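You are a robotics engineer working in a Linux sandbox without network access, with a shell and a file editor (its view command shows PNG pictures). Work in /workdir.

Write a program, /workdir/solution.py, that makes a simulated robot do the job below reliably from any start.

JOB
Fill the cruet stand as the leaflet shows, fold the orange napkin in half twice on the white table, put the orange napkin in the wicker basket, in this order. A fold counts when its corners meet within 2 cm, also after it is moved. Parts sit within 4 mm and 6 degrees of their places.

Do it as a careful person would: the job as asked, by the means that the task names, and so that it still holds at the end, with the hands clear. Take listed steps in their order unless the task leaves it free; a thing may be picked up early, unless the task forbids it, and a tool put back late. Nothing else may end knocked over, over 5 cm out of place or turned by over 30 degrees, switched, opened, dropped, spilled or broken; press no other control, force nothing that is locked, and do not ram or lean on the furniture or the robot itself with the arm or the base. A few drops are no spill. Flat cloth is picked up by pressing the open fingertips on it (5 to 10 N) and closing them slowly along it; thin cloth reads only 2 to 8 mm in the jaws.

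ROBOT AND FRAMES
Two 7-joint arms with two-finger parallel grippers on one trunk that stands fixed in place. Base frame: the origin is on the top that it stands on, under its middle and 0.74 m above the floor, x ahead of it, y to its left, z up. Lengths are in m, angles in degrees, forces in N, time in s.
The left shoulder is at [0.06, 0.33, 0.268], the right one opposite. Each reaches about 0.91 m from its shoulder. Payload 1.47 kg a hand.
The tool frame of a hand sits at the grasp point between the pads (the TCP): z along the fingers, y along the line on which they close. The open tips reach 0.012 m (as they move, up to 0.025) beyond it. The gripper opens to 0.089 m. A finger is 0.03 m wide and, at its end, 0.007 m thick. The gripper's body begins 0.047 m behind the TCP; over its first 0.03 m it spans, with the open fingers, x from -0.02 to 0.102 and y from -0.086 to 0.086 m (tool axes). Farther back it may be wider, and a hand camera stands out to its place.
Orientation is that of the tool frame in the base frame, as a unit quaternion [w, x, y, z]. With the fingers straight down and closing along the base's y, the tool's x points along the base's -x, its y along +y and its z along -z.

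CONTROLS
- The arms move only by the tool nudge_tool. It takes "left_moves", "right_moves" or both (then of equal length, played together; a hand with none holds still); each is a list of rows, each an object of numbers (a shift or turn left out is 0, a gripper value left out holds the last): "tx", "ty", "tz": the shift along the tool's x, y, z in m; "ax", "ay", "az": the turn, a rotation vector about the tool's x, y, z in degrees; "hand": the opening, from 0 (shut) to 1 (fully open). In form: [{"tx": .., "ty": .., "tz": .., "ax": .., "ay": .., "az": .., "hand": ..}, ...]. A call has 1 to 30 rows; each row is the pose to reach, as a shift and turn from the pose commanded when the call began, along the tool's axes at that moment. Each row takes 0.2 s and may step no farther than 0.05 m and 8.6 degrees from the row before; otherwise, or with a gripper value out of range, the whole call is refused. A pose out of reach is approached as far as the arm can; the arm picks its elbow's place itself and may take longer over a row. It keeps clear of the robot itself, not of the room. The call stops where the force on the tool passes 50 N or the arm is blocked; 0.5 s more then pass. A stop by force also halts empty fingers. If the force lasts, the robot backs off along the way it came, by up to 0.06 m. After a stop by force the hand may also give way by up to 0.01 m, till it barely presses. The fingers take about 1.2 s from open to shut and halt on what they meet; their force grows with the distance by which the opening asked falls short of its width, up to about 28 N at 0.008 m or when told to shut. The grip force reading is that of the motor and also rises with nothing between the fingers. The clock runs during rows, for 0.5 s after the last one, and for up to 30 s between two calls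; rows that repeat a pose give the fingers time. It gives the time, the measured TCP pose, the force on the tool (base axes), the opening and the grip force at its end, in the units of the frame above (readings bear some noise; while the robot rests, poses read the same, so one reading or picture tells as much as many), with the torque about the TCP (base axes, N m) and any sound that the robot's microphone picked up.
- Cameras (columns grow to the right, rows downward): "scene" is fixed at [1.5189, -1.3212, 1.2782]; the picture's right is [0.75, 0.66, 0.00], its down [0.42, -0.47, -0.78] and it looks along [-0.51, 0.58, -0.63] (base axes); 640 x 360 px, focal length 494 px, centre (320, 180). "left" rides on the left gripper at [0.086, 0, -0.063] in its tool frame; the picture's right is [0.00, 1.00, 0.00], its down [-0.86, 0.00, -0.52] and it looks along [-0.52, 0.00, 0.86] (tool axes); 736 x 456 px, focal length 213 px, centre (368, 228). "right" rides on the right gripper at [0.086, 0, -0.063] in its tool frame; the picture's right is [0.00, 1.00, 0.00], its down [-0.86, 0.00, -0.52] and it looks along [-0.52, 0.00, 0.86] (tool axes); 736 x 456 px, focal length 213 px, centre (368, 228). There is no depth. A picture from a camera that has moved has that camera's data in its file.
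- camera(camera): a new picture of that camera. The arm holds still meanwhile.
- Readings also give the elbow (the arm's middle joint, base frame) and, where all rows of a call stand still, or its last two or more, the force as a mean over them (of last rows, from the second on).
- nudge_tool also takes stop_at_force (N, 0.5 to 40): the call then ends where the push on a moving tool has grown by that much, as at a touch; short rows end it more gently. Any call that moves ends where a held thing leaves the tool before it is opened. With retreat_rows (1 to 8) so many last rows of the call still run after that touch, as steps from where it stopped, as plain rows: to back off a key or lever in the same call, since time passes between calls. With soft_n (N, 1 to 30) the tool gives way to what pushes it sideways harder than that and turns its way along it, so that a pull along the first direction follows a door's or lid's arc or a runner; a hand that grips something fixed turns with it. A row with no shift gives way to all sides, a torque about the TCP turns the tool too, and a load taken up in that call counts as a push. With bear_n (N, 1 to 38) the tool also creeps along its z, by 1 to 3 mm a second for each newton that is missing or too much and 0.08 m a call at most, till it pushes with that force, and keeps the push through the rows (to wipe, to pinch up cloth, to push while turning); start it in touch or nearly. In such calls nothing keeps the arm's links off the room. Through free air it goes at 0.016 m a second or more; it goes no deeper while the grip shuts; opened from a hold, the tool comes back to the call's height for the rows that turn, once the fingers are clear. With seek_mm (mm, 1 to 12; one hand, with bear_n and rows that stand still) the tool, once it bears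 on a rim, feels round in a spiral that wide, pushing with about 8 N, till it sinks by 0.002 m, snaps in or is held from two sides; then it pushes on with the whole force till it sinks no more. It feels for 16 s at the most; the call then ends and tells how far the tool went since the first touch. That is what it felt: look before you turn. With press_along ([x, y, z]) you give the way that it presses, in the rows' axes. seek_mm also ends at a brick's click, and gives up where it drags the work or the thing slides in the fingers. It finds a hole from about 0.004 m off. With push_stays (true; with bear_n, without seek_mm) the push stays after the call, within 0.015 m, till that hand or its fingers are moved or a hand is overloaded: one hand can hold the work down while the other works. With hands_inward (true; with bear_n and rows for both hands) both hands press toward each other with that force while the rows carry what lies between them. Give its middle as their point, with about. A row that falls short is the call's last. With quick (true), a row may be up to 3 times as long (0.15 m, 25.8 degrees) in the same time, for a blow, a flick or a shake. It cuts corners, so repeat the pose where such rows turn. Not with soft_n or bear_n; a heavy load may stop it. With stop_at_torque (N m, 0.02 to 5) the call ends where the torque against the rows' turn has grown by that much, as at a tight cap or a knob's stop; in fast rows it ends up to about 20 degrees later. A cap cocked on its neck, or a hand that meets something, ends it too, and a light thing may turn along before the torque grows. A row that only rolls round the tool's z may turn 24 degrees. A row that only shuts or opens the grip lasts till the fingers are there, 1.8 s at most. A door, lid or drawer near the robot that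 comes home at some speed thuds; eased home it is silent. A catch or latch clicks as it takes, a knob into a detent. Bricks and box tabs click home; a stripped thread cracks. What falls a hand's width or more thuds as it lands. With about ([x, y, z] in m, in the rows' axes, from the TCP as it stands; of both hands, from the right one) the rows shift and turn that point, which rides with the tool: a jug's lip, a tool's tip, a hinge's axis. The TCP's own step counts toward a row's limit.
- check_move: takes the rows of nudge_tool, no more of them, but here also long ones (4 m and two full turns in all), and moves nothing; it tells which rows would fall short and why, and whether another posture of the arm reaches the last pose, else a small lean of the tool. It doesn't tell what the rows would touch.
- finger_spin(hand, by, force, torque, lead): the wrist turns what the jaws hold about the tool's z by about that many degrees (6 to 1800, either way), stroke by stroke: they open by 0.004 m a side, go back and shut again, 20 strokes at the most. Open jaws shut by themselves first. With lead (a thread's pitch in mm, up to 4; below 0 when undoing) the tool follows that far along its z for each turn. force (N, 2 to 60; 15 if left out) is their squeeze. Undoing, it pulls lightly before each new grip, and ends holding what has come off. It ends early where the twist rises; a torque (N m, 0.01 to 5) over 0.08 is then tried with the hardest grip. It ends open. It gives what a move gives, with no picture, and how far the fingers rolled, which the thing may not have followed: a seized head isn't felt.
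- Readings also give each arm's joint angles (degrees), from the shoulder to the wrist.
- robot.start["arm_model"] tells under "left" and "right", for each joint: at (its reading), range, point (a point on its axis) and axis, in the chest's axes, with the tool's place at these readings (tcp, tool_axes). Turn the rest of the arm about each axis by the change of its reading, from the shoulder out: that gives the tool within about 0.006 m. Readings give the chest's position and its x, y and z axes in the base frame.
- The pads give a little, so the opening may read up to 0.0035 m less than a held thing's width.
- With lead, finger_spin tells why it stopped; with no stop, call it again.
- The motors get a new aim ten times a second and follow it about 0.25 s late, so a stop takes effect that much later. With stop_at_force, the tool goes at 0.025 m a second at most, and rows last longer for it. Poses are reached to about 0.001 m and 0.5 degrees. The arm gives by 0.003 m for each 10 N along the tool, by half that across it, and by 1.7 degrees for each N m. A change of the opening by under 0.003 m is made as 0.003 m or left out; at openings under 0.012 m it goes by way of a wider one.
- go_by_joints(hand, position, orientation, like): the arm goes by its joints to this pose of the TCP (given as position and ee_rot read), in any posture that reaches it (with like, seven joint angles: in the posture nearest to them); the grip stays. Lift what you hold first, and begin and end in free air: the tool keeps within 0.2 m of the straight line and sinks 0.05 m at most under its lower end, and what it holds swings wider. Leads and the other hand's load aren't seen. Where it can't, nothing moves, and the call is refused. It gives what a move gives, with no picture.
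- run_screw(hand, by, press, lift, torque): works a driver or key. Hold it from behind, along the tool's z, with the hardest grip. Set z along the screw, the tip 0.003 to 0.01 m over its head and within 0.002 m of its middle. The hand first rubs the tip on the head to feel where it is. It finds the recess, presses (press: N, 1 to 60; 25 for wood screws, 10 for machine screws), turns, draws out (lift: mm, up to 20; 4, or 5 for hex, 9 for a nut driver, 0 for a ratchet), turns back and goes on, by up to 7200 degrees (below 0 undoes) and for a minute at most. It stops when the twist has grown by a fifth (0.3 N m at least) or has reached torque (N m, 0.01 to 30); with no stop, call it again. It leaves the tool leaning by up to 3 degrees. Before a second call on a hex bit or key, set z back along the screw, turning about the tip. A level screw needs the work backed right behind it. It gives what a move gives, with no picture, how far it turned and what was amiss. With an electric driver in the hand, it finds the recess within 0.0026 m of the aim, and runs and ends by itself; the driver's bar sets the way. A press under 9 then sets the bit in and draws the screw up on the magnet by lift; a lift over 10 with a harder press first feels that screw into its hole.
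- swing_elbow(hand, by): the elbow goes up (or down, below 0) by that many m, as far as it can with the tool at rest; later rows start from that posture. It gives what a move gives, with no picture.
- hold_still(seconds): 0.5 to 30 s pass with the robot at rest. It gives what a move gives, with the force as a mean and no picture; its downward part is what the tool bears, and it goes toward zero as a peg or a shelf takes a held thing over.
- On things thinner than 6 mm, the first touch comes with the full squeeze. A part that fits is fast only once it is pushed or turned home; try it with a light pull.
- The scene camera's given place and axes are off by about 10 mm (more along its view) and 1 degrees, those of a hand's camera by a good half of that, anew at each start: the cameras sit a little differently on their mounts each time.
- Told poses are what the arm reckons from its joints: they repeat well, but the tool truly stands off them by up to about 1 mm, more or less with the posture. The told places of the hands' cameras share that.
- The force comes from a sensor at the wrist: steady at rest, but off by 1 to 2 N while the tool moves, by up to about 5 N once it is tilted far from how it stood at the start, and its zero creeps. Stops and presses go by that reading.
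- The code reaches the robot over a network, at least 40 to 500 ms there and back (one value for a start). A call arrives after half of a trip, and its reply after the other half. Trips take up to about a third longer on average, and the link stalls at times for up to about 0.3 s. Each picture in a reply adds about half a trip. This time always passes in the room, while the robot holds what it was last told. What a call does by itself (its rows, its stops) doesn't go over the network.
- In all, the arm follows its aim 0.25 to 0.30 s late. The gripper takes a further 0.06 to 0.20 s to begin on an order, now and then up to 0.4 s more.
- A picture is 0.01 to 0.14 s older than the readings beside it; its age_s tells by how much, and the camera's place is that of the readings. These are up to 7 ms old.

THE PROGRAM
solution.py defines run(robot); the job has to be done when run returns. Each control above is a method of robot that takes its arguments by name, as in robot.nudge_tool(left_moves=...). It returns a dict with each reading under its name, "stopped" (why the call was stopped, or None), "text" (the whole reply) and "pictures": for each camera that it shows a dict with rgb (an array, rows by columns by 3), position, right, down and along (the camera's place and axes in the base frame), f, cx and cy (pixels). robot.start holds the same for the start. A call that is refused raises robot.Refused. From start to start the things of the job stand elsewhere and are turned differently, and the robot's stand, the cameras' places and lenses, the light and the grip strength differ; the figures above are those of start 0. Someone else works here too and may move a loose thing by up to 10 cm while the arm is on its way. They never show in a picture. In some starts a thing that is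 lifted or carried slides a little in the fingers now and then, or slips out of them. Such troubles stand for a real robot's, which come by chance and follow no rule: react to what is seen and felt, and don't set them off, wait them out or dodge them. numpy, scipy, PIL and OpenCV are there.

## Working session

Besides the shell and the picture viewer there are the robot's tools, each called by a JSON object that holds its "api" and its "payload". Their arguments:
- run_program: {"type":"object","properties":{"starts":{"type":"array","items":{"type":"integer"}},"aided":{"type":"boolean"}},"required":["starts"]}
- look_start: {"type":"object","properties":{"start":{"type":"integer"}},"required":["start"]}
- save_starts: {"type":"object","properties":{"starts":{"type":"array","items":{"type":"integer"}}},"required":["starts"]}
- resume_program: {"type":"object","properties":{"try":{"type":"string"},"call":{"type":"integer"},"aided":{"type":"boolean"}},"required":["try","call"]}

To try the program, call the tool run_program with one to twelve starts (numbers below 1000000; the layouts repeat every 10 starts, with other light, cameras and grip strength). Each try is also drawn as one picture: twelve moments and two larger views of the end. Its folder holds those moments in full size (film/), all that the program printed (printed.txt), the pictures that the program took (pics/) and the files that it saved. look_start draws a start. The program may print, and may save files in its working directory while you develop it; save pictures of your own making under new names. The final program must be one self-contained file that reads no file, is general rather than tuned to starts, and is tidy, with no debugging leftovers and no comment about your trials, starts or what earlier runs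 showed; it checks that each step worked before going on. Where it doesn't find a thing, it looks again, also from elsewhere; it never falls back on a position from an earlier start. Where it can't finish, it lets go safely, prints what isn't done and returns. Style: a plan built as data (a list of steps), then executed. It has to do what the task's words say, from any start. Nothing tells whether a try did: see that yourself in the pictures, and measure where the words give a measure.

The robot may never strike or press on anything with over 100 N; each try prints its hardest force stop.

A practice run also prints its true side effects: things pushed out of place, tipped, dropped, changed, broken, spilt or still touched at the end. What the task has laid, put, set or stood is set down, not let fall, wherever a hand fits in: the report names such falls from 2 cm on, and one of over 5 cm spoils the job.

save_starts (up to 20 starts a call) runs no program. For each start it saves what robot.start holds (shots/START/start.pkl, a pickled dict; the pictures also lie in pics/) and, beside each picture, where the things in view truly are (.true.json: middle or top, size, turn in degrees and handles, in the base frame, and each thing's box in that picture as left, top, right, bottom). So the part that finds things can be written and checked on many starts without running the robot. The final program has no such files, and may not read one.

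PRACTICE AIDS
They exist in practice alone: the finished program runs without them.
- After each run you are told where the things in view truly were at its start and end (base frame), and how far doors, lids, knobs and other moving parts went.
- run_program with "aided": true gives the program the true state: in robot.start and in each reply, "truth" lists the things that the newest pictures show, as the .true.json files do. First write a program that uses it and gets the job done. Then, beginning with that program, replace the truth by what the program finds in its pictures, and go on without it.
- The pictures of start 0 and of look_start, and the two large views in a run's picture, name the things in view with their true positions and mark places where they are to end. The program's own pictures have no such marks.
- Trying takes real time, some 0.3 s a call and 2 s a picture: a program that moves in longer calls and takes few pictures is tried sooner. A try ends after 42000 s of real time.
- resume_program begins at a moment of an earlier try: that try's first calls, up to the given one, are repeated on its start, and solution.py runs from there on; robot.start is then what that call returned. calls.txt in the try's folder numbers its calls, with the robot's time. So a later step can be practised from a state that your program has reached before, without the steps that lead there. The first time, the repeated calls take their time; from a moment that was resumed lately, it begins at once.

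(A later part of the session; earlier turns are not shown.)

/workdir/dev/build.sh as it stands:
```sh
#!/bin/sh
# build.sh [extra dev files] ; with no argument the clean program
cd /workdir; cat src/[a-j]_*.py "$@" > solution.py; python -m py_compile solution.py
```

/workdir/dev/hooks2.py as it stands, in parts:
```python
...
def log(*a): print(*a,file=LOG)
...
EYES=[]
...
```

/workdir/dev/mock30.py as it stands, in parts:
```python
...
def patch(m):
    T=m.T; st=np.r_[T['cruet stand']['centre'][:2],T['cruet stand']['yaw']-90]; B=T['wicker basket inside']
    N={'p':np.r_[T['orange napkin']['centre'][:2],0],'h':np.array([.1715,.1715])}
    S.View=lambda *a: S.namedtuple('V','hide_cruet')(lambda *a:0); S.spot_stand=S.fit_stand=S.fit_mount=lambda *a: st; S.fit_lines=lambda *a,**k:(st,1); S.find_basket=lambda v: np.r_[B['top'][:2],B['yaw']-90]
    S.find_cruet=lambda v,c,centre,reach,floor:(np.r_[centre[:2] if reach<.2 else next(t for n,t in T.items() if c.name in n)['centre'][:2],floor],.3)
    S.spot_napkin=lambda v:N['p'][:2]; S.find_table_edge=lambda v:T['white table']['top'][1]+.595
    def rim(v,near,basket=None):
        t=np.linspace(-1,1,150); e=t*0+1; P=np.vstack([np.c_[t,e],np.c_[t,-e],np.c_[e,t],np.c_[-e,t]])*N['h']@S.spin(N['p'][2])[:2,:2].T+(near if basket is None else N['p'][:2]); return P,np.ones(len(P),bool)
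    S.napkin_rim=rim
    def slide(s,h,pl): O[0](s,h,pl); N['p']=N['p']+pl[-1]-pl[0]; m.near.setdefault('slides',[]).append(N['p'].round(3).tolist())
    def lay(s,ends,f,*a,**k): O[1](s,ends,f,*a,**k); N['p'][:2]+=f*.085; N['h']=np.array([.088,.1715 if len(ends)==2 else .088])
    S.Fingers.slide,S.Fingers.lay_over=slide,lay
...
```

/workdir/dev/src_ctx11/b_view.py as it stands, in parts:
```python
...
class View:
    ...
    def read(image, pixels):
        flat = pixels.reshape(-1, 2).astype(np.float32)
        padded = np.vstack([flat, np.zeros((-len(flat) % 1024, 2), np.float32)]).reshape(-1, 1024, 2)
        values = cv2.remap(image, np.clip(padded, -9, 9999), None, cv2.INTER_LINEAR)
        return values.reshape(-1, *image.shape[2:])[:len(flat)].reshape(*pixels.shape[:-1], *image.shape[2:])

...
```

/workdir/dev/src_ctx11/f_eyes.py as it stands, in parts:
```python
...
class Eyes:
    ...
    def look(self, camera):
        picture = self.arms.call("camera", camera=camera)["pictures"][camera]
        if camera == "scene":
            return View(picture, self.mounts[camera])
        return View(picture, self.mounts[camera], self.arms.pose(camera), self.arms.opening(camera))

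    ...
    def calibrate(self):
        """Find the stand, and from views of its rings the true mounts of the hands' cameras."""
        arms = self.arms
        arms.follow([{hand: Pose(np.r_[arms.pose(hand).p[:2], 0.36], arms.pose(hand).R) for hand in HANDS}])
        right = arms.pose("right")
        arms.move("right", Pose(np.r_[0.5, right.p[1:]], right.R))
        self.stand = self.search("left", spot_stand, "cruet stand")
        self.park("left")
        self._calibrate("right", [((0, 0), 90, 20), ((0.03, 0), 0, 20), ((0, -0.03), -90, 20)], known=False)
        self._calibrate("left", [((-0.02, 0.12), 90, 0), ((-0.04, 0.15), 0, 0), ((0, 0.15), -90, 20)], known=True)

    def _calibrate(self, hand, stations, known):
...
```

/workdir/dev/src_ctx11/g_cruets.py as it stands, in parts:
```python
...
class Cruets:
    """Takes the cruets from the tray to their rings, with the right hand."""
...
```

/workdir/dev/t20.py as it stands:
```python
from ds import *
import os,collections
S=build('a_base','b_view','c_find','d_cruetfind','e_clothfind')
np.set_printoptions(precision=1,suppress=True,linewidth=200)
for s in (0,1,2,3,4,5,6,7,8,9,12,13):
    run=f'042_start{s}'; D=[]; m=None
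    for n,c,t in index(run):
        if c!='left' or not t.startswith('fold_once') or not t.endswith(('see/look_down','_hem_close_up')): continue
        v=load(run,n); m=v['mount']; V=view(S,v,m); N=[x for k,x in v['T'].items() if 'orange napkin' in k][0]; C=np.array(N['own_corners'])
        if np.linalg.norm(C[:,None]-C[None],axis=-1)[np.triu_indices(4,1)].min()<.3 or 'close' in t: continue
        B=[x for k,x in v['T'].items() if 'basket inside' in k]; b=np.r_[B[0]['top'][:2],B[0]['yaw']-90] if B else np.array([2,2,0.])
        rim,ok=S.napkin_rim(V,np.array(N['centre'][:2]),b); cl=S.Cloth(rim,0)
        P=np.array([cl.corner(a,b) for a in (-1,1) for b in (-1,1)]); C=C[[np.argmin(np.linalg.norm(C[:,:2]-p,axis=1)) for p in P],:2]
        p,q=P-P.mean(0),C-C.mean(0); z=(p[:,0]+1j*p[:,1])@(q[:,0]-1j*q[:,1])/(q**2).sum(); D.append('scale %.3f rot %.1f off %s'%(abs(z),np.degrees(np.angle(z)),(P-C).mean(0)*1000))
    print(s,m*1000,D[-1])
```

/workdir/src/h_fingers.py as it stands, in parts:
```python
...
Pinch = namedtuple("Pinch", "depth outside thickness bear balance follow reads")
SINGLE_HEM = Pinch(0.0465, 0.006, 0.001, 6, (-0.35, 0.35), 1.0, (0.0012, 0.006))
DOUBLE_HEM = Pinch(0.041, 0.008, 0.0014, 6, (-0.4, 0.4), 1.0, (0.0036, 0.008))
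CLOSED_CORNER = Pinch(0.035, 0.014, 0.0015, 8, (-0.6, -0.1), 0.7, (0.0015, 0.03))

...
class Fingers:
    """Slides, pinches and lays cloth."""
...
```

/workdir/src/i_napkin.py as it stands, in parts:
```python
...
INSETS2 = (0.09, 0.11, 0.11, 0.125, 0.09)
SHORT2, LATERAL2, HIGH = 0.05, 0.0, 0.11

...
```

```bash
cd /workdir && python - <<'E'
import re
p='src/h_fingers.py'; s=open(p).read()
s=s.replace("CLOSED_CORNER = Pinch(0.035, 0.014,","CLOSED_CORNER = Pinch(0.042, 0.012,")
open(p,'w').write(s)
p='src/i_napkin.py'; s=open(p).read()
s=s.replace("SHORT2, LATERAL2, HIGH = 0.05, 0.0, 0.11","SHORT2, LATERAL2, HIGH = 0.05, 0.002, 0.11")
open(p,'w').write(s)
p='src/f_eyes.py'; s=open(p).read()
s=s.replace("""self._calibrate("left", [((-0.02, 0.12), 90, 0), ((-0.04, 0.15), 0, 0), ((0, 0.15), -90, 20)], known=True)""",
"""self._calibrate("left", [((0, 0.03), 90, 20), ((0.03, 0), 0, 20), ((0, 0), -90, 20)], known=True)""")
open(p,'w').write(s)
E
sed -i 's/^    S.napkin_rim=rim/    S.napkin_rim=rim; S.Napkin._hem_close_up=lambda s,h,c,hem,i:hem/' dev/mock30.py
dev/build.sh dev/hooks2.py && time python dev/mock30.py 2 3 0 4 | cut -c1-900
```

```text
2 197 49 370 8s OK o 4.0 4.0  o 4.0  o 4.0 {'slides': [[0.41, 0.18, -25.0], [0.44, 0.145, 0.0], [0.709, 0.175, 38.0]], 'put_in_basket/spread/nudge_tool l-basket': 5, 'put_in_basket/spread/nudge_tool l-stand': 9, 'put_in_basket/look_down/rise/nudge_tool l-basket': 10}
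3 197 49 378 9s OK o 4.0 4.0  o 4.0  o 4.0 {'calibrate/nudge_tool J7left': -172, 'calibrate/park/glide/nudge_tool J7left': -166, 'slides': [[0.395, 0.405, -15.0], [0.44, 0.445, -0.0], [0.695, 0.418, 43.0]], 'fold_once/lay/lay_over/stroke/nudge_tool r-basket': 11, 'fold_once/_clear_right_hand/rise/nudge_tool reachright': [0.46, 0.27, 0.23], 'put_in_basket/spread/nudge_tool l-basket': 8, 'put_in_basket/look_down/rise/nudge_tool l-basket': 10}
0 197 49 372 8s OK o 4.0 4.0  o 4.0  o 4.0 {'slides': [[0.4, 0.25, -25.0], [0.44, 0.245, 0.0], [0.68, 0.297, 44.0]], 'put_in_basket/spread/nudge_tool l-basket': 8, 'put_in_basket/look_down/rise/nudge_tool l-basket': 10}
4 196 49 366 9s OK o 4.0 4.0  o 4.0  o 4.0 {'calibrate/nudge_tool J7left': -169, 'slides': [[0.4, 0.375, -20.0], [0.44, 0.395, 0.0], [0.674, 0.45, 45.0]], 'fold_once/lay/lay_over/stroke/nudge_tool r-basket': 7, 'put_in_basket/spread/nudge_tool l-basket': 8, 'put_in_basket/look_down/rise/nudge_tool l-basket': 10}
real	0m34.798s
user	0m31.741s
sys	0m0.378s
```

```bash
cd /workdir && cat > dev/e32.py <<'E'

Cruets.survey=lambda s:None; Cruets.put_in_stand=lambda s,c:None
_ps=Fingers.pinch
def _pinch(s,p,at,inward):
    r=_ps(s,p,at,inward)
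    if p is not SINGLE_HEM: EYES[0].look('left')
    log('## table',s.table)
    return r
Fingers.pinch=_pinch
_sp=Fingers.spread
def _spread(s,hands,f,o):
    if o>0.035: EYES[0].look('left')
    _sp(s,hands,f,o)
Fingers.spread=_spread
E
dev/build.sh dev/hooks2.py dev/e32.py
```

```text
(no output)
```

{"api": "run_program", "payload": {"starts": [0,1,2,3,4,5,6,7,8,9,12,13], "aided": true}}

```text
start 0: the program ran to its end; ended at 262 s after 138 calls; force stops 0; side effects: none; picture: runs/043_start0/film.png
truly, at the start (base frame, m): cruet stand middle [0.485, -0.145, 0.082], turned 90.0 degrees; table oil bottle middle [0.676, -0.338, 0.068], turned 81.0 degrees; green sauce bottle middle [0.765, -0.353, 0.068], turned 81.0 degrees; table vinegar bottle middle [0.587, -0.323, 0.068], turned 81.0 degrees; table salt shaker middle [0.629, -0.406, 0.037], turned 81.0 degrees; table pepper shaker middle [0.767, -0.429, 0.037], turned 81.0 degrees; table paprika shaker middle [0.56, -0.394, 0.037], turned 81.0 degrees; toothpick holder middle [0.698, -0.418, 0.037], turned 81.0 degrees; orange napkin middle [0.663, 0.375, 0.0], its own corners [[0.838, 0.196, 0.001], [0.839, 0.54, 0.001], [0.497, 0.547, 0.001], [0.496, 0.203, 0.001]], 100% lying open; white table top [0.39, -0.025, 0.0], turned 90.0 degrees; wicker basket inside top [0.7, 0.006, 0.004], turned 94.0 degrees; cruet leaflet middle [0.229, -0.368, 0.133], turned 86.0 degrees
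truly, at the end (base frame, m): cruet stand middle [0.485, -0.145, 0.082], turned 90.0 degrees; table oil bottle middle [0.676, -0.338, 0.068], turned 81.0 degrees; green sauce bottle middle [0.765, -0.353, 0.068], turned 81.0 degrees; table vinegar bottle middle [0.587, -0.323, 0.068], turned 81.0 degrees; table salt shaker middle [0.629, -0.406, 0.037], turned 81.0 degrees; table pepper shaker middle [0.767, -0.429, 0.037], turned 81.0 degrees; table paprika shaker middle [0.56, -0.394, 0.037], turned 81.0 degrees; toothpick holder middle [0.698, -0.418, 0.037], turned 81.0 degrees; orange napkin middle [0.684, -0.009, 0.008], its own corners [[0.748, 0.08, 0.007], [0.751, 0.085, 0.005], [0.753, 0.083, 0.006], [0.746, 0.082, 0.007]], 26% lying open; white table top [0.39, -0.025, 0.0], turned 90.0 degrees; wicker basket inside top [0.7, 0.006, 0.004], turned 94.0 degrees; wicker basket middle [0.7, 0.006, 0.019], turned 94.0 degrees; cruet leaflet middle [0.229, -0.368, 0.133], turned 86.0 degrees; brown cruet tray middle [0.671, -0.37, 0.006], turned 81.0 degrees
truly, parts that move: burger press plunger slides from 0 (shut) to 85 (open) mm: -0 at the start, -0 to -0 on the way, -0 at the end; salad spinner basket turns from 0 (shut) to 360 (open) degrees: -0 at the start, -0 to -0 on the way, -0 at the end; salad spinner lid turns from 0 (shut) to 105 (open) degrees: -0 at the start, -0 to -0 on the way, -0 at the end
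The stand is filled, and the napkin lies folded in the basket.
o 2.0 2.4  F1 R (-4,4) L (6,-5) | o 4.0  F2 (-3,5) (1,-3) (-4,1) MAX 8 z 30 | o 3.2  BASKET (-2,2) (5,3) (3,5) MAX 7 z 32 |

start 1: the program ran to its end; ended at 292 s after 135 calls; force stops 0; side effects: none; picture: runs/043_start1/film.png
truly, at the start (base frame, m): cruet stand middle [0.485, -0.045, 0.082], turned 90.0 degrees; table oil bottle middle [0.684, -0.261, 0.068], turned 88.0 degrees; green sauce bottle middle [0.774, -0.265, 0.068], turned 88.0 degrees; table vinegar bottle middle [0.594, -0.257, 0.068], turned 88.0 degrees; table salt shaker middle [0.646, -0.334, 0.037], turned 88.0 degrees; table pepper shaker middle [0.785, -0.34, 0.037], turned 88.0 degrees; table paprika shaker middle [0.576, -0.331, 0.037], turned 88.0 degrees; toothpick holder middle [0.716, -0.337, 0.037], turned 88.0 degrees; orange napkin middle [0.612, 0.437, 0.0], its own corners [[0.8, 0.272, 0.001], [0.774, 0.615, 0.001], [0.433, 0.595, 0.001], [0.459, 0.252, 0.001]], 100% lying open; white table top [0.39, 0.075, 0.0], turned 90.0 degrees; wicker basket inside top [0.693, 0.087, 0.004], turned 91.0 degrees; cruet leaflet middle [0.27, -0.297, 0.133], turned 90.0 degrees
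truly, at the end (base frame, m): cruet stand middle [0.485, -0.045, 0.082], turned 90.0 degrees; table oil bottle middle [0.684, -0.261, 0.068], turned 88.0 degrees; green sauce bottle middle [0.774, -0.265, 0.068], turned 88.0 degrees; table vinegar bottle middle [0.594, -0.257, 0.068], turned 88.0 degrees; table salt shaker middle [0.646, -0.334, 0.037], turned 88.0 degrees; table pepper shaker middle [0.785, -0.34, 0.037], turned 88.0 degrees; table paprika shaker middle [0.576, -0.331, 0.037], turned 88.0 degrees; toothpick holder middle [0.716, -0.337, 0.037], turned 88.0 degrees; orange napkin middle [0.676, 0.082, 0.008], its own corners [[0.741, 0.173, 0.008], [0.741, 0.171, 0.005], [0.749, 0.172, 0.006], [0.74, 0.18, 0.007]], 27% lying open; white table top [0.39, 0.075, 0.0], turned 90.0 degrees; wicker basket inside top [0.693, 0.087, 0.004], turned 91.0 degrees; wicker basket middle [0.693, 0.087, 0.019], turned 91.0 degrees; cruet leaflet middle [0.27, -0.297, 0.133], turned 90.0 degrees; brown cruet tray middle [0.682, -0.294, 0.006], turned 88.0 degrees
truly, parts that move: burger press plunger slides from 0 (shut) to 85 (open) mm: -0 at the start, -0 to -0 on the way, -0 at the end; salad spinner lid turns from 0 (shut) to 105 (open) degrees: -0 at the start, -0 to -0 on the way, -0 at the end; salad spinner basket turns from 0 (shut) to 360 (open) degrees: -0 at the start, -0 to -0 on the way, -0 at the end
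The stand is filled, and the napkin lies folded in the basket.
o 2.1 2.4  F1 R (-2,4) L (9,-5) | o 3.8  F2 (-2,5) (2,-5) (-6,-2) MAX 10 z 31 | o 3.2  BASKET (-1,7) (8,-1) (0,-2) MAX 12 z 36 |

start 2: the program ran to its end; ended at 322 s after 168 calls; force stops 0; side effects: none; picture: runs/043_start2/film.png
truly, at the start (base frame, m): cruet stand middle [0.485, -0.249, 0.082], turned 91.0 degrees; table oil bottle middle [0.639, -0.441, 0.068], turned 93.0 degrees; green sauce bottle middle [0.729, -0.436, 0.068], turned 93.0 degrees; table vinegar bottle middle [0.549, -0.446, 0.068], turned 93.0 degrees; table salt shaker middle [0.608, -0.518, 0.037], turned 93.0 degrees; table pepper shaker middle [0.748, -0.51, 0.037], turned 93.0 degrees; table paprika shaker middle [0.538, -0.521, 0.037], turned 93.0 degrees; toothpick holder middle [0.678, -0.514, 0.037], turned 93.0 degrees; orange napkin middle [0.619, 0.246, 0.0], its own corners [[0.805, 0.078, 0.001], [0.784, 0.421, 0.001], [0.442, 0.407, 0.001], [0.463, 0.064, 0.001]], 100% lying open; white table top [0.39, -0.125, 0.0], turned 90.0 degrees; wicker basket inside top [0.699, -0.117, 0.004], turned 88.0 degrees; cruet leaflet middle [0.239, -0.46, 0.133], turned 93.0 degrees; wicker basket middle [0.699, -0.117, 0.019], turned 88.0 degrees
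truly, at the end (base frame, m): cruet stand middle [0.485, -0.249, 0.082], turned 91.0 degrees; table oil bottle middle [0.639, -0.441, 0.068], turned 93.0 degrees; green sauce bottle middle [0.729, -0.436, 0.068], turned 93.0 degrees; table vinegar bottle middle [0.549, -0.446, 0.068], turned 93.0 degrees; table salt shaker middle [0.608, -0.518, 0.037], turned 93.0 degrees; table pepper shaker middle [0.748, -0.51, 0.037], turned 93.0 degrees; table paprika shaker middle [0.538, -0.521, 0.037], turned 93.0 degrees; toothpick holder middle [0.678, -0.514, 0.037], turned 93.0 degrees; orange napkin middle [0.441, 0.14, 0.003], its own corners [[0.51, -0.034, 0.001], [0.521, 0.306, 0.001], [0.526, 0.304, 0.002], [0.509, -0.036, 0.001]], 50% lying open; white table top [0.39, -0.125, 0.0], turned 90.0 degrees; wicker basket inside top [0.699, -0.117, 0.004], turned 88.0 degrees; brown cruet tray middle [0.641, -0.474, 0.006], turned 93.0 degrees; cruet leaflet middle [0.239, -0.46, 0.133], turned 92.0 degrees
truly, parts that move: burger press plunger slides from 0 (shut) to 85 (open) mm: -0 at the start, -0 to -0 on the way, -0 at the end; salad spinner basket turns from 0 (shut) to 360 (open) degrees: -0 at the start, -0 to -0 on the way, -0 at the end; salad spinner lid turns from 0 (shut) to 105 (open) degrees: -0 at the start, -0 to -0 on the way, -0 at the end
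Could not fold the napkin in half again: the napkin's end could not be picked up
Not done: fold the napkin in half again; put the napkin in the basket
o 1.9 2.4  F1 R (-3,7,9) L (4,-1) | o 11.5 BAD o 2.9 BAD o 2.9 BAD o 2.4 BAD o 3.1 BAD F2 (-1,-2) (16,338) (11,340) MAX 342 z 22 |

start 3: the program ran to its end; ended at 248 s after 124 calls; force stops 0; side effects: none; picture: runs/043_start3/film.png
truly, at the start (base frame, m): cruet stand middle [0.466, 0.052, 0.082], turned 91.0 degrees; table oil bottle middle [0.665, -0.168, 0.068], turned 87.0 degrees; green sauce bottle middle [0.755, -0.174, 0.068], turned 87.0 degrees; table vinegar bottle middle [0.575, -0.163, 0.068], turned 87.0 degrees; table salt shaker middle [0.626, -0.241, 0.037], turned 87.0 degrees; table pepper shaker middle [0.766, -0.249, 0.037], turned 87.0 degrees; table paprika shaker middle [0.556, -0.237, 0.037], turned 87.0 degrees; toothpick holder middle [0.696, -0.245, 0.037], turned 87.0 degrees; orange napkin middle [0.645, 0.561, 0.0], its own corners [[0.838, 0.402, 0.001], [0.802, 0.743, 0.001], [0.461, 0.714, 0.001], [0.497, 0.372, 0.001]], 100% lying open; white table top [0.39, 0.175, 0.0], turned 90.0 degrees; wicker basket inside top [0.71, 0.126, 0.004], turned 93.0 degrees
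truly, at the end (base frame, m): cruet stand middle [0.466, 0.052, 0.082], turned 91.0 degrees; table oil bottle middle [0.665, -0.168, 0.068], turned 87.0 degrees; green sauce bottle middle [0.755, -0.174, 0.068], turned 87.0 degrees; table vinegar bottle middle [0.575, -0.163, 0.068], turned 87.0 degrees; table salt shaker middle [0.626, -0.241, 0.037], turned 87.0 degrees; table pepper shaker middle [0.766, -0.249, 0.037], turned 87.0 degrees; table paprika shaker middle [0.556, -0.237, 0.037], turned 87.0 degrees; toothpick holder middle [0.696, -0.245, 0.037], turned 87.0 degrees; orange napkin middle [0.692, 0.11, 0.008], its own corners [[0.76, 0.196, 0.007], [0.755, 0.205, 0.005], [0.761, 0.204, 0.006], [0.753, 0.204, 0.007]], 26% lying open; white table top [0.39, 0.175, 0.0], turned 90.0 degrees; wicker basket inside top [0.71, 0.126, 0.004], turned 93.0 degrees; wicker basket middle [0.71, 0.126, 0.019], turned 93.0 degrees; cruet leaflet middle [0.258, -0.163, 0.133], turned 97.0 degrees; brown cruet tray middle [0.663, -0.201, 0.006], turned 87.0 degrees
truly, parts that move: burger press plunger slides from 0 (shut) to 85 (open) mm: -0 at the start, -0 to -0 on the way, -0 at the end; salad spinner basket turns from 0 (shut) to 360 (open) degrees: -0 at the start, -0 to -0 on the way, -0 at the end; salad spinner lid turns from 0 (shut) to 105 (open) degrees: -0 at the start, -0 to -0 on the way, -0 at the end
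The stand is filled, and the napkin lies folded in the basket.
o 2.0 2.0  F1 R (-8,1,7) L (10,-6) | o 4.3  F2 (-7,8) (0,-2) (-10,4) MAX 12 z 31 | o 3.5  BASKET (-7,8) (1,8) (-5,9) MAX 10 z 35 |

start 4: the program ran to its end; ended at 233 s after 126 calls; force stops 0; side effects: none; picture: runs/043_start4/film.png
truly, at the start (base frame, m): cruet stand middle [0.485, 0.005, 0.082], turned 90.0 degrees; table oil bottle middle [0.636, -0.18, 0.068], turned 98.0 degrees; green sauce bottle middle [0.725, -0.168, 0.068], turned 98.0 degrees; table vinegar bottle middle [0.547, -0.192, 0.068], turned 98.0 degrees; table salt shaker middle [0.611, -0.259, 0.037], turned 98.0 degrees; table pepper shaker middle [0.75, -0.241, 0.037], turned 98.0 degrees; table paprika shaker middle [0.542, -0.269, 0.037], turned 98.0 degrees; toothpick holder middle [0.68, -0.25, 0.037], turned 98.0 degrees; orange napkin middle [0.647, 0.527, 0.0], its own corners [[0.813, 0.339, 0.001], [0.831, 0.683, 0.001], [0.49, 0.707, 0.001], [0.472, 0.363, 0.001]], 100% lying open; white table top [0.39, 0.125, 0.0], turned 90.0 degrees; wicker basket inside top [0.699, 0.159, 0.004], turned 95.0 degrees; cruet leaflet middle [0.252, -0.215, 0.133], turned 87.0 degrees
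truly, at the end (base frame, m): cruet stand middle [0.485, 0.005, 0.082], turned 90.0 degrees; table oil bottle middle [0.636, -0.18, 0.068], turned 98.0 degrees; green sauce bottle middle [0.725, -0.168, 0.068], turned 98.0 degrees; table vinegar bottle middle [0.547, -0.192, 0.068], turned 98.0 degrees; table salt shaker middle [0.611, -0.259, 0.037], turned 98.0 degrees; table pepper shaker middle [0.75, -0.241, 0.037], turned 98.0 degrees; table paprika shaker middle [0.542, -0.269, 0.037], turned 98.0 degrees; toothpick holder middle [0.68, -0.25, 0.037], turned 98.0 degrees; orange napkin middle [0.684, 0.144, 0.008], its own corners [[0.753, 0.235, 0.007], [0.748, 0.241, 0.005], [0.748, 0.239, 0.006], [0.745, 0.237, 0.007]], 27% lying open; white table top [0.39, 0.125, 0.0], turned 90.0 degrees; wicker basket inside top [0.7, 0.159, 0.004], turned 95.0 degrees; wicker basket middle [0.7, 0.159, 0.019], turned 95.0 degrees; cruet leaflet middle [0.252, -0.215, 0.133], turned 87.0 degrees; brown cruet tray middle [0.64, -0.213, 0.006], turned 98.0 degrees
truly, parts that move: burger press plunger slides from 0 (shut) to 85 (open) mm: -0 at the start, -0 to -0 on the way, -0 at the end; salad spinner basket turns from 0 (shut) to 360 (open) degrees: -0 at the start, -0 to -0 on the way, -0 at the end; salad spinner lid turns from 0 (shut) to 105 (open) degrees: -0 at the start, -0 to -0 on the way, -0 at the end
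The stand is filled, and the napkin lies folded in the basket.
o 2.5 2.0  F1 R (-6,3) L (3,-2) | o 4.0  F2 (-6,6) (0,-2) (-3,0) MAX 10 z 31 | o 10.7  BASKET (-8,2) (-5,4) (-5,6) MAX 8 z 40 |

start 5: the program ran to its end; ended at 312 s after 169 calls; force stops 0; side effects: none; picture: runs/043_start5/film.png
truly, at the start (base frame, m): cruet stand middle [0.485, -0.095, 0.082], turned 90.0 degrees; table oil bottle middle [0.651, -0.292, 0.068], turned 80.0 degrees; green sauce bottle middle [0.739, -0.307, 0.068], turned 80.0 degrees; table vinegar bottle middle [0.562, -0.276, 0.068], turned 80.0 degrees; table salt shaker middle [0.603, -0.36, 0.037], turned 80.0 degrees; table pepper shaker middle [0.741, -0.384, 0.037], turned 80.0 degrees; table paprika shaker middle [0.534, -0.348, 0.037], turned 80.0 degrees; toothpick holder middle [0.672, -0.372, 0.037], turned 80.0 degrees; orange napkin middle [0.665, 0.389, 0.0], its own corners [[0.834, 0.204, 0.001], [0.846, 0.547, 0.001], [0.505, 0.567, 0.001], [0.492, 0.223, 0.001]], 100% lying open; white table top [0.39, 0.025, 0.0], turned 90.0 degrees; wicker basket inside top [0.706, -0.007, 0.004], turned 98.0 degrees; cruet leaflet middle [0.249, -0.325, 0.133], turned 100.0 degrees
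truly, at the end (base frame, m): cruet stand middle [0.485, -0.095, 0.082], turned 90.0 degrees; table oil bottle middle [0.651, -0.292, 0.068], turned 80.0 degrees; green sauce bottle middle [0.739, -0.307, 0.068], turned 80.0 degrees; table vinegar bottle middle [0.562, -0.276, 0.068], turned 80.0 degrees; table salt shaker middle [0.603, -0.36, 0.037], turned 80.0 degrees; table pepper shaker middle [0.741, -0.384, 0.037], turned 80.0 degrees; table paprika shaker middle [0.534, -0.348, 0.037], turned 80.0 degrees; toothpick holder middle [0.672, -0.372, 0.037], turned 80.0 degrees; orange napkin middle [0.438, 0.296, 0.003], its own corners [[0.498, 0.114, 0.001], [0.525, 0.457, 0.001], [0.524, 0.461, 0.003], [0.508, 0.122, 0.004]], 51% lying open; white table top [0.39, 0.025, 0.0], turned 90.0 degrees; wicker basket inside top [0.706, -0.007, 0.004], turned 98.0 degrees; cruet leaflet middle [0.249, -0.325, 0.133], turned 100.0 degrees; brown cruet tray middle [0.645, -0.324, 0.006], turned 80.0 degrees
truly, parts that move: burger press plunger slides from 0 (shut) to 85 (open) mm: -0 at the start, -0 to -0 on the way, -0 at the end; salad spinner basket turns from 0 (shut) to 360 (open) degrees: -0 at the start, -0 to -0 on the way, -0 at the end; salad spinner lid turns from 0 (shut) to 105 (open) degrees: -0 at the start, -0 to -0 on the way, -0 at the end; salad spinner crank turns from 0 (shut) to 360 (open) degrees: -0 at the start, -0 to -0 on the way, -0 at the end
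Could not fold the napkin in half again: the napkin's end could not be picked up
Not done: fold the napkin in half again; put the napkin in the basket
o 2.4 2.4  F1 R (0,11,8) L (-1,4) | o 2.9 BAD o 2.9 BAD o 2.9 BAD o 2.9 BAD o 3.2 BAD F2 (10,8) (26,347) (27,343) MAX 347 z 22 |

start 6: the program ran to its end; ended at 275 s after 129 calls; force stops 0; side effects: none; picture: runs/043_start6/film.png
truly, at the start (base frame, m): cruet stand middle [0.485, -0.145, 0.082], turned 90.0 degrees; table oil bottle middle [0.662, -0.338, 0.068], turned 80.0 degrees; green sauce bottle middle [0.75, -0.353, 0.068], turned 80.0 degrees; table vinegar bottle middle [0.573, -0.323, 0.068], turned 80.0 degrees; table salt shaker middle [0.615, -0.406, 0.037], turned 80.0 degrees; table pepper shaker middle [0.753, -0.429, 0.037], turned 80.0 degrees; table paprika shaker middle [0.546, -0.395, 0.037], turned 80.0 degrees; toothpick holder middle [0.684, -0.418, 0.037], turned 80.0 degrees; orange napkin middle [0.582, 0.348, 0.0], its own corners [[0.793, 0.213, 0.001], [0.716, 0.548, 0.001], [0.381, 0.478, 0.001], [0.458, 0.143, 0.001]], 100% lying open; white table top [0.39, -0.025, 0.0], turned 90.0 degrees; wicker basket inside top [0.693, -0.042, 0.004], turned 92.0 degrees; cruet leaflet middle [0.254, -0.394, 0.133], turned 90.0 degrees
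truly, at the end (base frame, m): cruet stand middle [0.485, -0.145, 0.082], turned 90.0 degrees; table oil bottle middle [0.662, -0.338, 0.068], turned 80.0 degrees; green sauce bottle middle [0.75, -0.353, 0.068], turned 80.0 degrees; table vinegar bottle middle [0.573, -0.323, 0.068], turned 80.0 degrees; table salt shaker middle [0.615, -0.406, 0.037], turned 80.0 degrees; table pepper shaker middle [0.753, -0.429, 0.037], turned 80.0 degrees; table paprika shaker middle [0.546, -0.395, 0.037], turned 80.0 degrees; toothpick holder middle [0.684, -0.418, 0.037], turned 80.0 degrees; orange napkin middle [0.678, -0.059, 0.009], its own corners [[0.767, 0.013, 0.005], [0.751, 0.032, 0.005], [0.757, 0.022, 0.006], [0.75, 0.025, 0.006]], 26% lying open; white table top [0.39, -0.025, 0.0], turned 90.0 degrees; wicker basket inside top [0.693, -0.042, 0.004], turned 92.0 degrees; wicker basket middle [0.693, -0.042, 0.019], turned 92.0 degrees; cruet leaflet middle [0.254, -0.394, 0.133], turned 90.0 degrees; brown cruet tray middle [0.656, -0.371, 0.006], turned 80.0 degrees
truly, parts that move: burger press plunger slides from 0 (shut) to 85 (open) mm: -0 at the start, -0 to -0 on the way, -0 at the end; salad spinner basket turns from 0 (shut) to 360 (open) degrees: -0 at the start, -0 to -0 on the way, -0 at the end; salad spinner lid turns from 0 (shut) to 105 (open) degrees: -0 at the start, -0 to -0 on the way, -0 at the end; salad spinner crank turns from 0 (shut) to 360 (open) degrees: -0 at the start, -0 to -0 on the way, -0 at the end
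The stand is filled, and the napkin lies folded in the basket.
o 2.0 2.4  F1 R (-11,-1) L (11,-9) | o 4.8  F2 (-10,9) (-1,-3) (-11,5) MAX 14 z 29 | o 2.9  BASKET (-17,12) (-10,9) (-16,19) MAX 24 z 32 |

start 7: the program ran to its end; ended at 244 s after 129 calls; force stops 0; side effects: none; picture: runs/043_start7/film.png
truly, at the start (base frame, m): cruet stand middle [0.485, -0.145, 0.082], turned 90.0 degrees; table oil bottle middle [0.654, -0.334, 0.068], turned 94.0 degrees; green sauce bottle middle [0.744, -0.328, 0.068], turned 94.0 degrees; table vinegar bottle middle [0.565, -0.341, 0.068], turned 94.0 degrees; table salt shaker middle [0.625, -0.412, 0.037], turned 94.0 degrees; table pepper shaker middle [0.764, -0.402, 0.037], turned 94.0 degrees; table paprika shaker middle [0.555, -0.416, 0.037], turned 94.0 degrees; toothpick holder middle [0.694, -0.407, 0.037], turned 94.0 degrees; orange napkin middle [0.653, 0.349, 0.0], its own corners [[0.836, 0.179, 0.001], [0.821, 0.522, 0.001], [0.479, 0.513, 0.001], [0.494, 0.17, 0.001]], 100% lying open; white table top [0.39, -0.025, 0.0], turned 90.0 degrees; wicker basket inside top [0.694, -0.009, 0.004], turned 88.0 degrees
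truly, at the end (base frame, m): cruet stand middle [0.485, -0.145, 0.082], turned 90.0 degrees; table oil bottle middle [0.654, -0.334, 0.068], turned 94.0 degrees; green sauce bottle middle [0.744, -0.328, 0.068], turned 94.0 degrees; table vinegar bottle middle [0.565, -0.341, 0.068], turned 94.0 degrees; table salt shaker middle [0.625, -0.412, 0.037], turned 94.0 degrees; table pepper shaker middle [0.764, -0.402, 0.037], turned 94.0 degrees; table paprika shaker middle [0.555, -0.416, 0.037], turned 94.0 degrees; toothpick holder middle [0.694, -0.407, 0.037], turned 94.0 degrees; orange napkin middle [0.691, -0.023, 0.008], its own corners [[0.784, 0.049, 0.007], [0.776, 0.049, 0.005], [0.781, 0.051, 0.006], [0.776, 0.051, 0.007]], 27% lying open; white table top [0.39, -0.025, 0.0], turned 90.0 degrees; wicker basket inside top [0.694, -0.009, 0.004], turned 88.0 degrees; wicker basket middle [0.694, -0.009, 0.019], turned 88.0 degrees; brown cruet tray middle [0.657, -0.367, 0.006], turned 94.0 degrees; cruet leaflet middle [0.227, -0.361, 0.133], turned 92.0 degrees
truly, parts that move: burger press plunger slides from 0 (shut) to 85 (open) mm: -0 at the start, -0 to -0 on the way, -0 at the end; salad spinner basket turns from 0 (shut) to 360 (open) degrees: -0 at the start, -0 to -0 on the way, -0 at the end; salad spinner lid turns from 0 (shut) to 105 (open) degrees: -0 at the start, -0 to -0 on the way, -0 at the end; salad spinner crank turns from 0 (shut) to 360 (open) degrees: -0 at the start, -0 to -0 on the way, -0 at the end
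The stand is filled, and the napkin lies folded in the basket.
o 2.4 2.4  F1 R (-4,6) L (3,-1) | o 3.6  F2 (-5,6) (1,-1) (-1,1) MAX 9 z 28 | o 8.8  BASKET (-8,2) (-3,2) (-8,0) MAX 8 z 35 |

start 8: the program ran to its end; ended at 285 s after 133 calls; force stops 0; side effects: none; picture: runs/043_start8/film.png
truly, at the start (base frame, m): cruet stand middle [0.472, -0.242, 0.082], turned 89.0 degrees; table oil bottle middle [0.676, -0.435, 0.068], turned 96.0 degrees; green sauce bottle middle [0.765, -0.425, 0.068], turned 96.0 degrees; table vinegar bottle middle [0.586, -0.445, 0.068], turned 96.0 degrees; table salt shaker middle [0.649, -0.514, 0.037], turned 96.0 degrees; table pepper shaker middle [0.788, -0.498, 0.037], turned 96.0 degrees; table paprika shaker middle [0.58, -0.521, 0.037], turned 96.0 degrees; toothpick holder middle [0.719, -0.506, 0.037], turned 96.0 degrees; orange napkin middle [0.638, 0.286, 0.0], its own corners [[0.808, 0.102, 0.001], [0.818, 0.445, 0.001], [0.477, 0.463, 0.001], [0.466, 0.119, 0.001]], 100% lying open; white table top [0.39, -0.125, 0.0], turned 90.0 degrees; wicker basket inside top [0.697, -0.11, 0.004], turned 100.0 degrees; cruet leaflet middle [0.269, -0.472, 0.133], turned 95.0 degrees; wicker basket middle [0.697, -0.11, 0.019], turned 100.0 degrees
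truly, at the end (base frame, m): cruet stand middle [0.472, -0.242, 0.082], turned 89.0 degrees; table oil bottle middle [0.676, -0.435, 0.068], turned 96.0 degrees; green sauce bottle middle [0.765, -0.425, 0.068], turned 96.0 degrees; table vinegar bottle middle [0.586, -0.445, 0.068], turned 96.0 degrees; table salt shaker middle [0.649, -0.514, 0.037], turned 96.0 degrees; table pepper shaker middle [0.788, -0.498, 0.037], turned 96.0 degrees; table paprika shaker middle [0.58, -0.521, 0.037], turned 96.0 degrees; toothpick holder middle [0.719, -0.506, 0.037], turned 96.0 degrees; orange napkin middle [0.691, -0.138, 0.009], its own corners [[0.761, -0.051, 0.007], [0.76, -0.046, 0.005], [0.764, -0.051, 0.006], [0.754, -0.048, 0.007]], 26% lying open; white table top [0.39, -0.125, 0.0], turned 90.0 degrees; wicker basket inside top [0.697, -0.11, 0.004], turned 100.0 degrees; wicker basket middle [0.697, -0.11, 0.019], turned 100.0 degrees; cruet leaflet middle [0.269, -0.472, 0.133], turned 95.0 degrees; brown cruet tray middle [0.679, -0.468, 0.006], turned 96.0 degrees
truly, parts that move: burger press plunger slides from 0 (shut) to 85 (open) mm: -0 at the start, -0 to -0 on the way, -0 at the end; salad spinner basket turns from 0 (shut) to 360 (open) degrees: -0 at the start, -0 to -0 on the way, -0 at the end; salad spinner lid turns from 0 (shut) to 105 (open) degrees: -0 at the start, -0 to -0 on the way, -0 at the end
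The stand is filled, and the napkin lies folded in the basket.
o 1.9 1.9  F1 R (-13,1) L (6,-6) | o 4.3  F2 (-13,8) (-2,-4) (-8,2) MAX 16 z 29 | o 3.5  BASKET (-7,3) (3,0) (-1,5) MAX 10 z 35 |

start 9: the program ran to its end; ended at 239 s after 130 calls; force stops 0; side effects: none; picture: runs/043_start9/film.png
truly, at the start (base frame, m): cruet stand middle [0.464, -0.236, 0.082], turned 92.0 degrees; table oil bottle middle [0.669, -0.44, 0.068], turned 94.0 degrees; green sauce bottle middle [0.759, -0.433, 0.068], turned 94.0 degrees; table vinegar bottle middle [0.579, -0.446, 0.068], turned 94.0 degrees; table salt shaker middle [0.639, -0.517, 0.037], turned 94.0 degrees; table pepper shaker middle [0.779, -0.507, 0.037], turned 94.0 degrees; table paprika shaker middle [0.57, -0.522, 0.037], turned 94.0 degrees; toothpick holder middle [0.709, -0.512, 0.037], turned 94.0 degrees; orange napkin middle [0.611, 0.243, 0.0], its own corners [[0.772, 0.051, 0.001], [0.798, 0.394, 0.001], [0.458, 0.427, 0.001], [0.432, 0.084, 0.001]], 100% lying open; white table top [0.39, -0.125, 0.0], turned 90.0 degrees; wicker basket inside top [0.706, -0.089, 0.004], turned 88.0 degrees; cruet leaflet middle [0.261, -0.465, 0.133], turned 93.0 degrees
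truly, at the end (base frame, m): cruet stand middle [0.464, -0.236, 0.082], turned 92.0 degrees; table oil bottle middle [0.669, -0.44, 0.068], turned 94.0 degrees; green sauce bottle middle [0.759, -0.433, 0.068], turned 94.0 degrees; table vinegar bottle middle [0.579, -0.446, 0.068], turned 94.0 degrees; table salt shaker middle [0.639, -0.517, 0.037], turned 94.0 degrees; table pepper shaker middle [0.779, -0.507, 0.037], turned 94.0 degrees; table paprika shaker middle [0.57, -0.522, 0.037], turned 94.0 degrees; toothpick holder middle [0.709, -0.512, 0.037], turned 94.0 degrees; orange napkin middle [0.703, -0.112, 0.008], its own corners [[0.794, -0.047, 0.007], [0.795, -0.039, 0.005], [0.795, -0.041, 0.006], [0.786, -0.046, 0.007]], 26% lying open; white table top [0.39, -0.125, 0.0], turned 90.0 degrees; wicker basket inside top [0.706, -0.089, 0.004], turned 88.0 degrees; wicker basket middle [0.706, -0.089, 0.019], turned 88.0 degrees; cruet leaflet middle [0.261, -0.465, 0.133], turned 93.0 degrees; brown cruet tray middle [0.671, -0.473, 0.006], turned 94.0 degrees
truly, parts that move: burger press plunger slides from 0 (shut) to 85 (open) mm: -0 at the start, -0 to -0 on the way, -0 at the end; salad spinner basket turns from 0 (shut) to 360 (open) degrees: -0 at the start, -0 to -0 on the way, -0 at the end; salad spinner lid turns from 0 (shut) to 105 (open) degrees: -0 at the start, -0 to -0 on the way, -0 at the end
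The stand is filled, and the napkin lies folded in the basket.
o 2.4 2.0  F1 R (-8,5) L (-1,-1) | o 4.0  F2 (-8,5) (1,-4) (2,-3) MAX 12 z 30 | o 3.6  BASKET (-8,1) (1,6) (1,8) MAX 11 z 33 |

start 12: the program ran to its end; ended at 293 s after 147 calls; force stops 0; side effects: none; picture: runs/043_start12/film.png
truly, at the start (base frame, m): cruet stand middle [0.485, -0.249, 0.082], turned 91.0 degrees; table oil bottle middle [0.639, -0.441, 0.068], turned 93.0 degrees; green sauce bottle middle [0.729, -0.436, 0.068], turned 93.0 degrees; table vinegar bottle middle [0.549, -0.446, 0.068], turned 93.0 degrees; table salt shaker middle [0.608, -0.518, 0.037], turned 93.0 degrees; table pepper shaker middle [0.748, -0.51, 0.037], turned 93.0 degrees; table paprika shaker middle [0.538, -0.521, 0.037], turned 93.0 degrees; toothpick holder middle [0.678, -0.514, 0.037], turned 93.0 degrees; orange napkin middle [0.619, 0.246, 0.0], its own corners [[0.805, 0.078, 0.001], [0.784, 0.421, 0.001], [0.442, 0.407, 0.001], [0.463, 0.064, 0.001]], 100% lying open; white table top [0.39, -0.125, 0.0], turned 90.0 degrees; wicker basket inside top [0.699, -0.117, 0.004], turned 88.0 degrees; cruet leaflet middle [0.239, -0.46, 0.133], turned 93.0 degrees
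truly, at the end (base frame, m): cruet stand middle [0.485, -0.249, 0.082], turned 91.0 degrees; table oil bottle middle [0.639, -0.441, 0.068], turned 93.0 degrees; green sauce bottle middle [0.729, -0.436, 0.068], turned 93.0 degrees; table vinegar bottle middle [0.549, -0.446, 0.068], turned 93.0 degrees; table salt shaker middle [0.608, -0.518, 0.037], turned 93.0 degrees; table pepper shaker middle [0.748, -0.51, 0.037], turned 93.0 degrees; table paprika shaker middle [0.538, -0.521, 0.037], turned 93.0 degrees; toothpick holder middle [0.678, -0.514, 0.037], turned 93.0 degrees; orange napkin middle [0.688, -0.139, 0.009], its own corners [[0.774, -0.065, 0.007], [0.773, -0.063, 0.005], [0.776, -0.066, 0.006], [0.771, -0.065, 0.007]], 25% lying open; white table top [0.39, -0.125, 0.0], turned 90.0 degrees; wicker basket inside top [0.699, -0.117, 0.004], turned 88.0 degrees; wicker basket middle [0.699, -0.117, 0.019], turned 88.0 degrees; brown cruet tray middle [0.641, -0.474, 0.006], turned 93.0 degrees; cruet leaflet middle [0.239, -0.46, 0.133], turned 93.0 degrees
truly, parts that move: burger press plunger slides from 0 (shut) to 85 (open) mm: -0 at the start, -0 to -0 on the way, -0 at the end; salad spinner lid turns from 0 (shut) to 105 (open) degrees: -0 at the start, -0 to -0 on the way, -0 at the end; salad spinner basket turns from 0 (shut) to 360 (open) degrees: -0 at the start, -0 to -0 on the way, -0 at the end
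The stand is filled, and the napkin lies folded in the basket.
o 2.5 2.5  F1 R (-4,5,7) L (7,-4) | o 4.0  F2 (-3,6) (2,0) (-5,3) MAX 7 z 31 | o 3.2  BASKET (-3,0) (2,-1) (-1,2) MAX 5 z 34 |

start 13: the program ran to its end; ended at 247 s after 124 calls; force stops 0; side effects: none; picture: runs/043_start13/film.png
truly, at the start (base frame, m): cruet stand middle [0.466, 0.052, 0.082], turned 91.0 degrees; table oil bottle middle [0.665, -0.168, 0.068], turned 87.0 degrees; green sauce bottle middle [0.755, -0.174, 0.068], turned 87.0 degrees; table vinegar bottle middle [0.575, -0.163, 0.068], turned 87.0 degrees; table salt shaker middle [0.626, -0.241, 0.037], turned 87.0 degrees; table pepper shaker middle [0.766, -0.249, 0.037], turned 87.0 degrees; table paprika shaker middle [0.556, -0.237, 0.037], turned 87.0 degrees; toothpick holder middle [0.696, -0.245, 0.037], turned 87.0 degrees; orange napkin middle [0.645, 0.561, 0.0], its own corners [[0.838, 0.402, 0.001], [0.802, 0.743, 0.001], [0.461, 0.714, 0.001], [0.497, 0.372, 0.001]], 100% lying open; white table top [0.39, 0.175, 0.0], turned 90.0 degrees; wicker basket inside top [0.71, 0.126, 0.004], turned 93.0 degrees; cruet leaflet middle [0.258, -0.163, 0.133], turned 97.0 degrees
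truly, at the end (base frame, m): cruet stand middle [0.466, 0.052, 0.082], turned 91.0 degrees; table oil bottle middle [0.665, -0.168, 0.068], turned 87.0 degrees; green sauce bottle middle [0.755, -0.174, 0.068], turned 87.0 degrees; table vinegar bottle middle [0.575, -0.163, 0.068], turned 87.0 degrees; table salt shaker middle [0.626, -0.241, 0.037], turned 87.0 degrees; table pepper shaker middle [0.766, -0.249, 0.037], turned 87.0 degrees; table paprika shaker middle [0.556, -0.237, 0.037], turned 87.0 degrees; toothpick holder middle [0.696, -0.245, 0.037], turned 87.0 degrees; orange napkin middle [0.698, 0.102, 0.009], its own corners [[0.79, 0.175, 0.005], [0.768, 0.187, 0.005], [0.78, 0.183, 0.005], [0.779, 0.181, 0.006]], 26% lying open; white table top [0.39, 0.175, 0.0], turned 90.0 degrees; wicker basket inside top [0.71, 0.126, 0.004], turned 93.0 degrees; wicker basket middle [0.71, 0.126, 0.019], turned 93.0 degrees; cruet leaflet middle [0.258, -0.163, 0.133], turned 97.0 degrees; brown cruet tray middle [0.663, -0.201, 0.006], turned 87.0 degrees
truly, parts that move: burger press plunger slides from 0 (shut) to 85 (open) mm: -0 at the start, -0 to -0 on the way, -0 at the end; salad spinner basket turns from 0 (shut) to 360 (open) degrees: -0 at the start, -0 to -0 on the way, -0 at the end; salad spinner lid turns from 0 (shut) to 105 (open) degrees: -0 at the start, -0 to -0 on the way, -0 at the end
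The stand is filled, and the napkin lies folded in the basket.
o 2.5 2.5  F1 R (-9,-2) L (12,-8) | o 4.4  F2 (-7,9) (-3,2) (-15,10) MAX 18 z 31 | o 2.9  BASKET (-11,6) (-10,8) (-22,12) MAX 25 z 36 |
```

```bash
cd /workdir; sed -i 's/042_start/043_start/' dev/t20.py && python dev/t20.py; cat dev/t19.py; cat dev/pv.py
```

```text
0 [-0.5 -1.5  2.9  1.4  6.6  9.7] scale 0.996 rot -0.1 off [0.4 0.6]
1 [  1.7   1.8  12.2  -8.8  -2.1 -11.7] scale 0.993 rot 0.2 off [-1.3 -0.1]
2 [  0.8   3.8   3.1  -5.5   4.  -16.7] scale 0.996 rot 0.4 off [-0.7 -0.1]
3 [-0.2 -4.4 -1.9 -4.4  0.3 -1.4] scale 0.994 rot -0.4 off [ 0.4 -0.3]
4 [-2.  -3.9 -3.8  1.2 -5.9 -2.6] scale 0.994 rot -0.0 off [0.2 1. ]
5 [  2.8   3.7  10.8   6.2  13.2 -17.8] scale 0.992 rot 0.9 off [0.8 1.6]
6 [-1.1 -2.1  7.6 -2.3  0.2 15.4] scale 0.994 rot -0.5 off [ 0.2 -0. ]
7 [-9.6 -1.1  9.  -3.3  0.8 -9.5] scale 0.996 rot 0.3 off [-0.3  0.9]
8 [ 3.6 -7.4 -2.5 -6.2  8.3  0.8] scale 0.992 rot -0.6 off [-1.3 -0.4]
9 [ 9.2 -7.6  0.5 -8.4 -6.  -2.8] scale 0.992 rot 0.2 off [-0.8  1.3]
12 [-2.5 -0.5  1.6 -6.6 -3.9 -9.6] scale 0.997 rot 0.4 off [-0.1 -0.5]
13 [  3.    1.4  14.2  -9.3 -21.3  13.7] scale 0.993 rot -0.8 off [ 1.7 -1.7]
from ds import *
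import glob,re,sys,os
S=build('a_base','b_view','c_find','d_cruetfind','e_clothfind')
for d in sorted(glob.glob(f'/workdir/runs/{sys.argv[1]}_start*')):
    run=os.path.basename(d); out=[]; O=re.findall(r'## o (.*)',open(d+'/log.txt').read()); i=0
    for n,c,t in index(run):
        if not t.endswith('/take'): continue
        v=load(run,n); V=view(S,v,v['mount']); st=v['st']; w,x,y,z=st[c+'_ee_rot']; R=S.Rotation.from_quat([x,y,z,w]).as_matrix(); tip=np.array(st[c+'_position'])+S.TIP*R[:,2]
        N=[x for k,x in v['T'].items() if 'napkin' in k and 'orange' in k][0]; B=[x for k,x in v['T'].items() if 'basket inside' in k]
        b=np.r_[B[0]['top'][:2],B[0]['yaw']-90] if B else np.array([2,2,0.])
        rim,ok=S.napkin_rim(V,np.array(N['centre'][:2]),b); inward=S.unit(R[:2,1]); inward*=np.sign((np.array(N['centre'][:2])-tip[:2])@inward)
        q=(rim-tip[:2])@np.c_[inward,[-inward[1],inward[0]]]; m=ok&(abs(q[:,1])<.015)&(abs(q[:,0])<.045)
        out.append('%s %.1f(%d,%.0f)>%s'%(t[5:7],1000*(st[c+'_opening']/2-(np.median(q[m,0]) if 'basket' not in t else q[m,0].min())),m.sum(),1000*np.ptp(q[m,0]),O[i].strip() if i<len(O) else '')); i+=1
    print(run[9:],*out,sep=' | ')
import sys,pickle,cv2,numpy as np
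# pv.py out scale file:x0,y0,x1,y1 ...
out,sc=sys.argv[1],float(sys.argv[2]); T=[]
for a in sys.argv[3:]:
    f,*c=a.split(':'); d=pickle.load(open(f,'rb')); im=cv2.imdecode(d['pic']['png'],1)[:,:,::-1]
    if c: x0,y0,x1,y1=map(int,c[0].split(',')); im=im[y0:y1,x0:x1]
    im=cv2.resize(np.ascontiguousarray(im),None,fx=sc,fy=sc,interpolation=cv2.INTER_CUBIC); cv2.putText(im,f[5:],(3,14),0,.45,(255,255,0),1); T.append(im)
n=max(1,1500//T[0].shape[1])
while len(T)%n and len(T)>n: T.append(T[0]*0)
cv2.imwrite(out,np.vstack([np.hstack(T[i:i+n]) for i in range(0,len(T),n)]))
```

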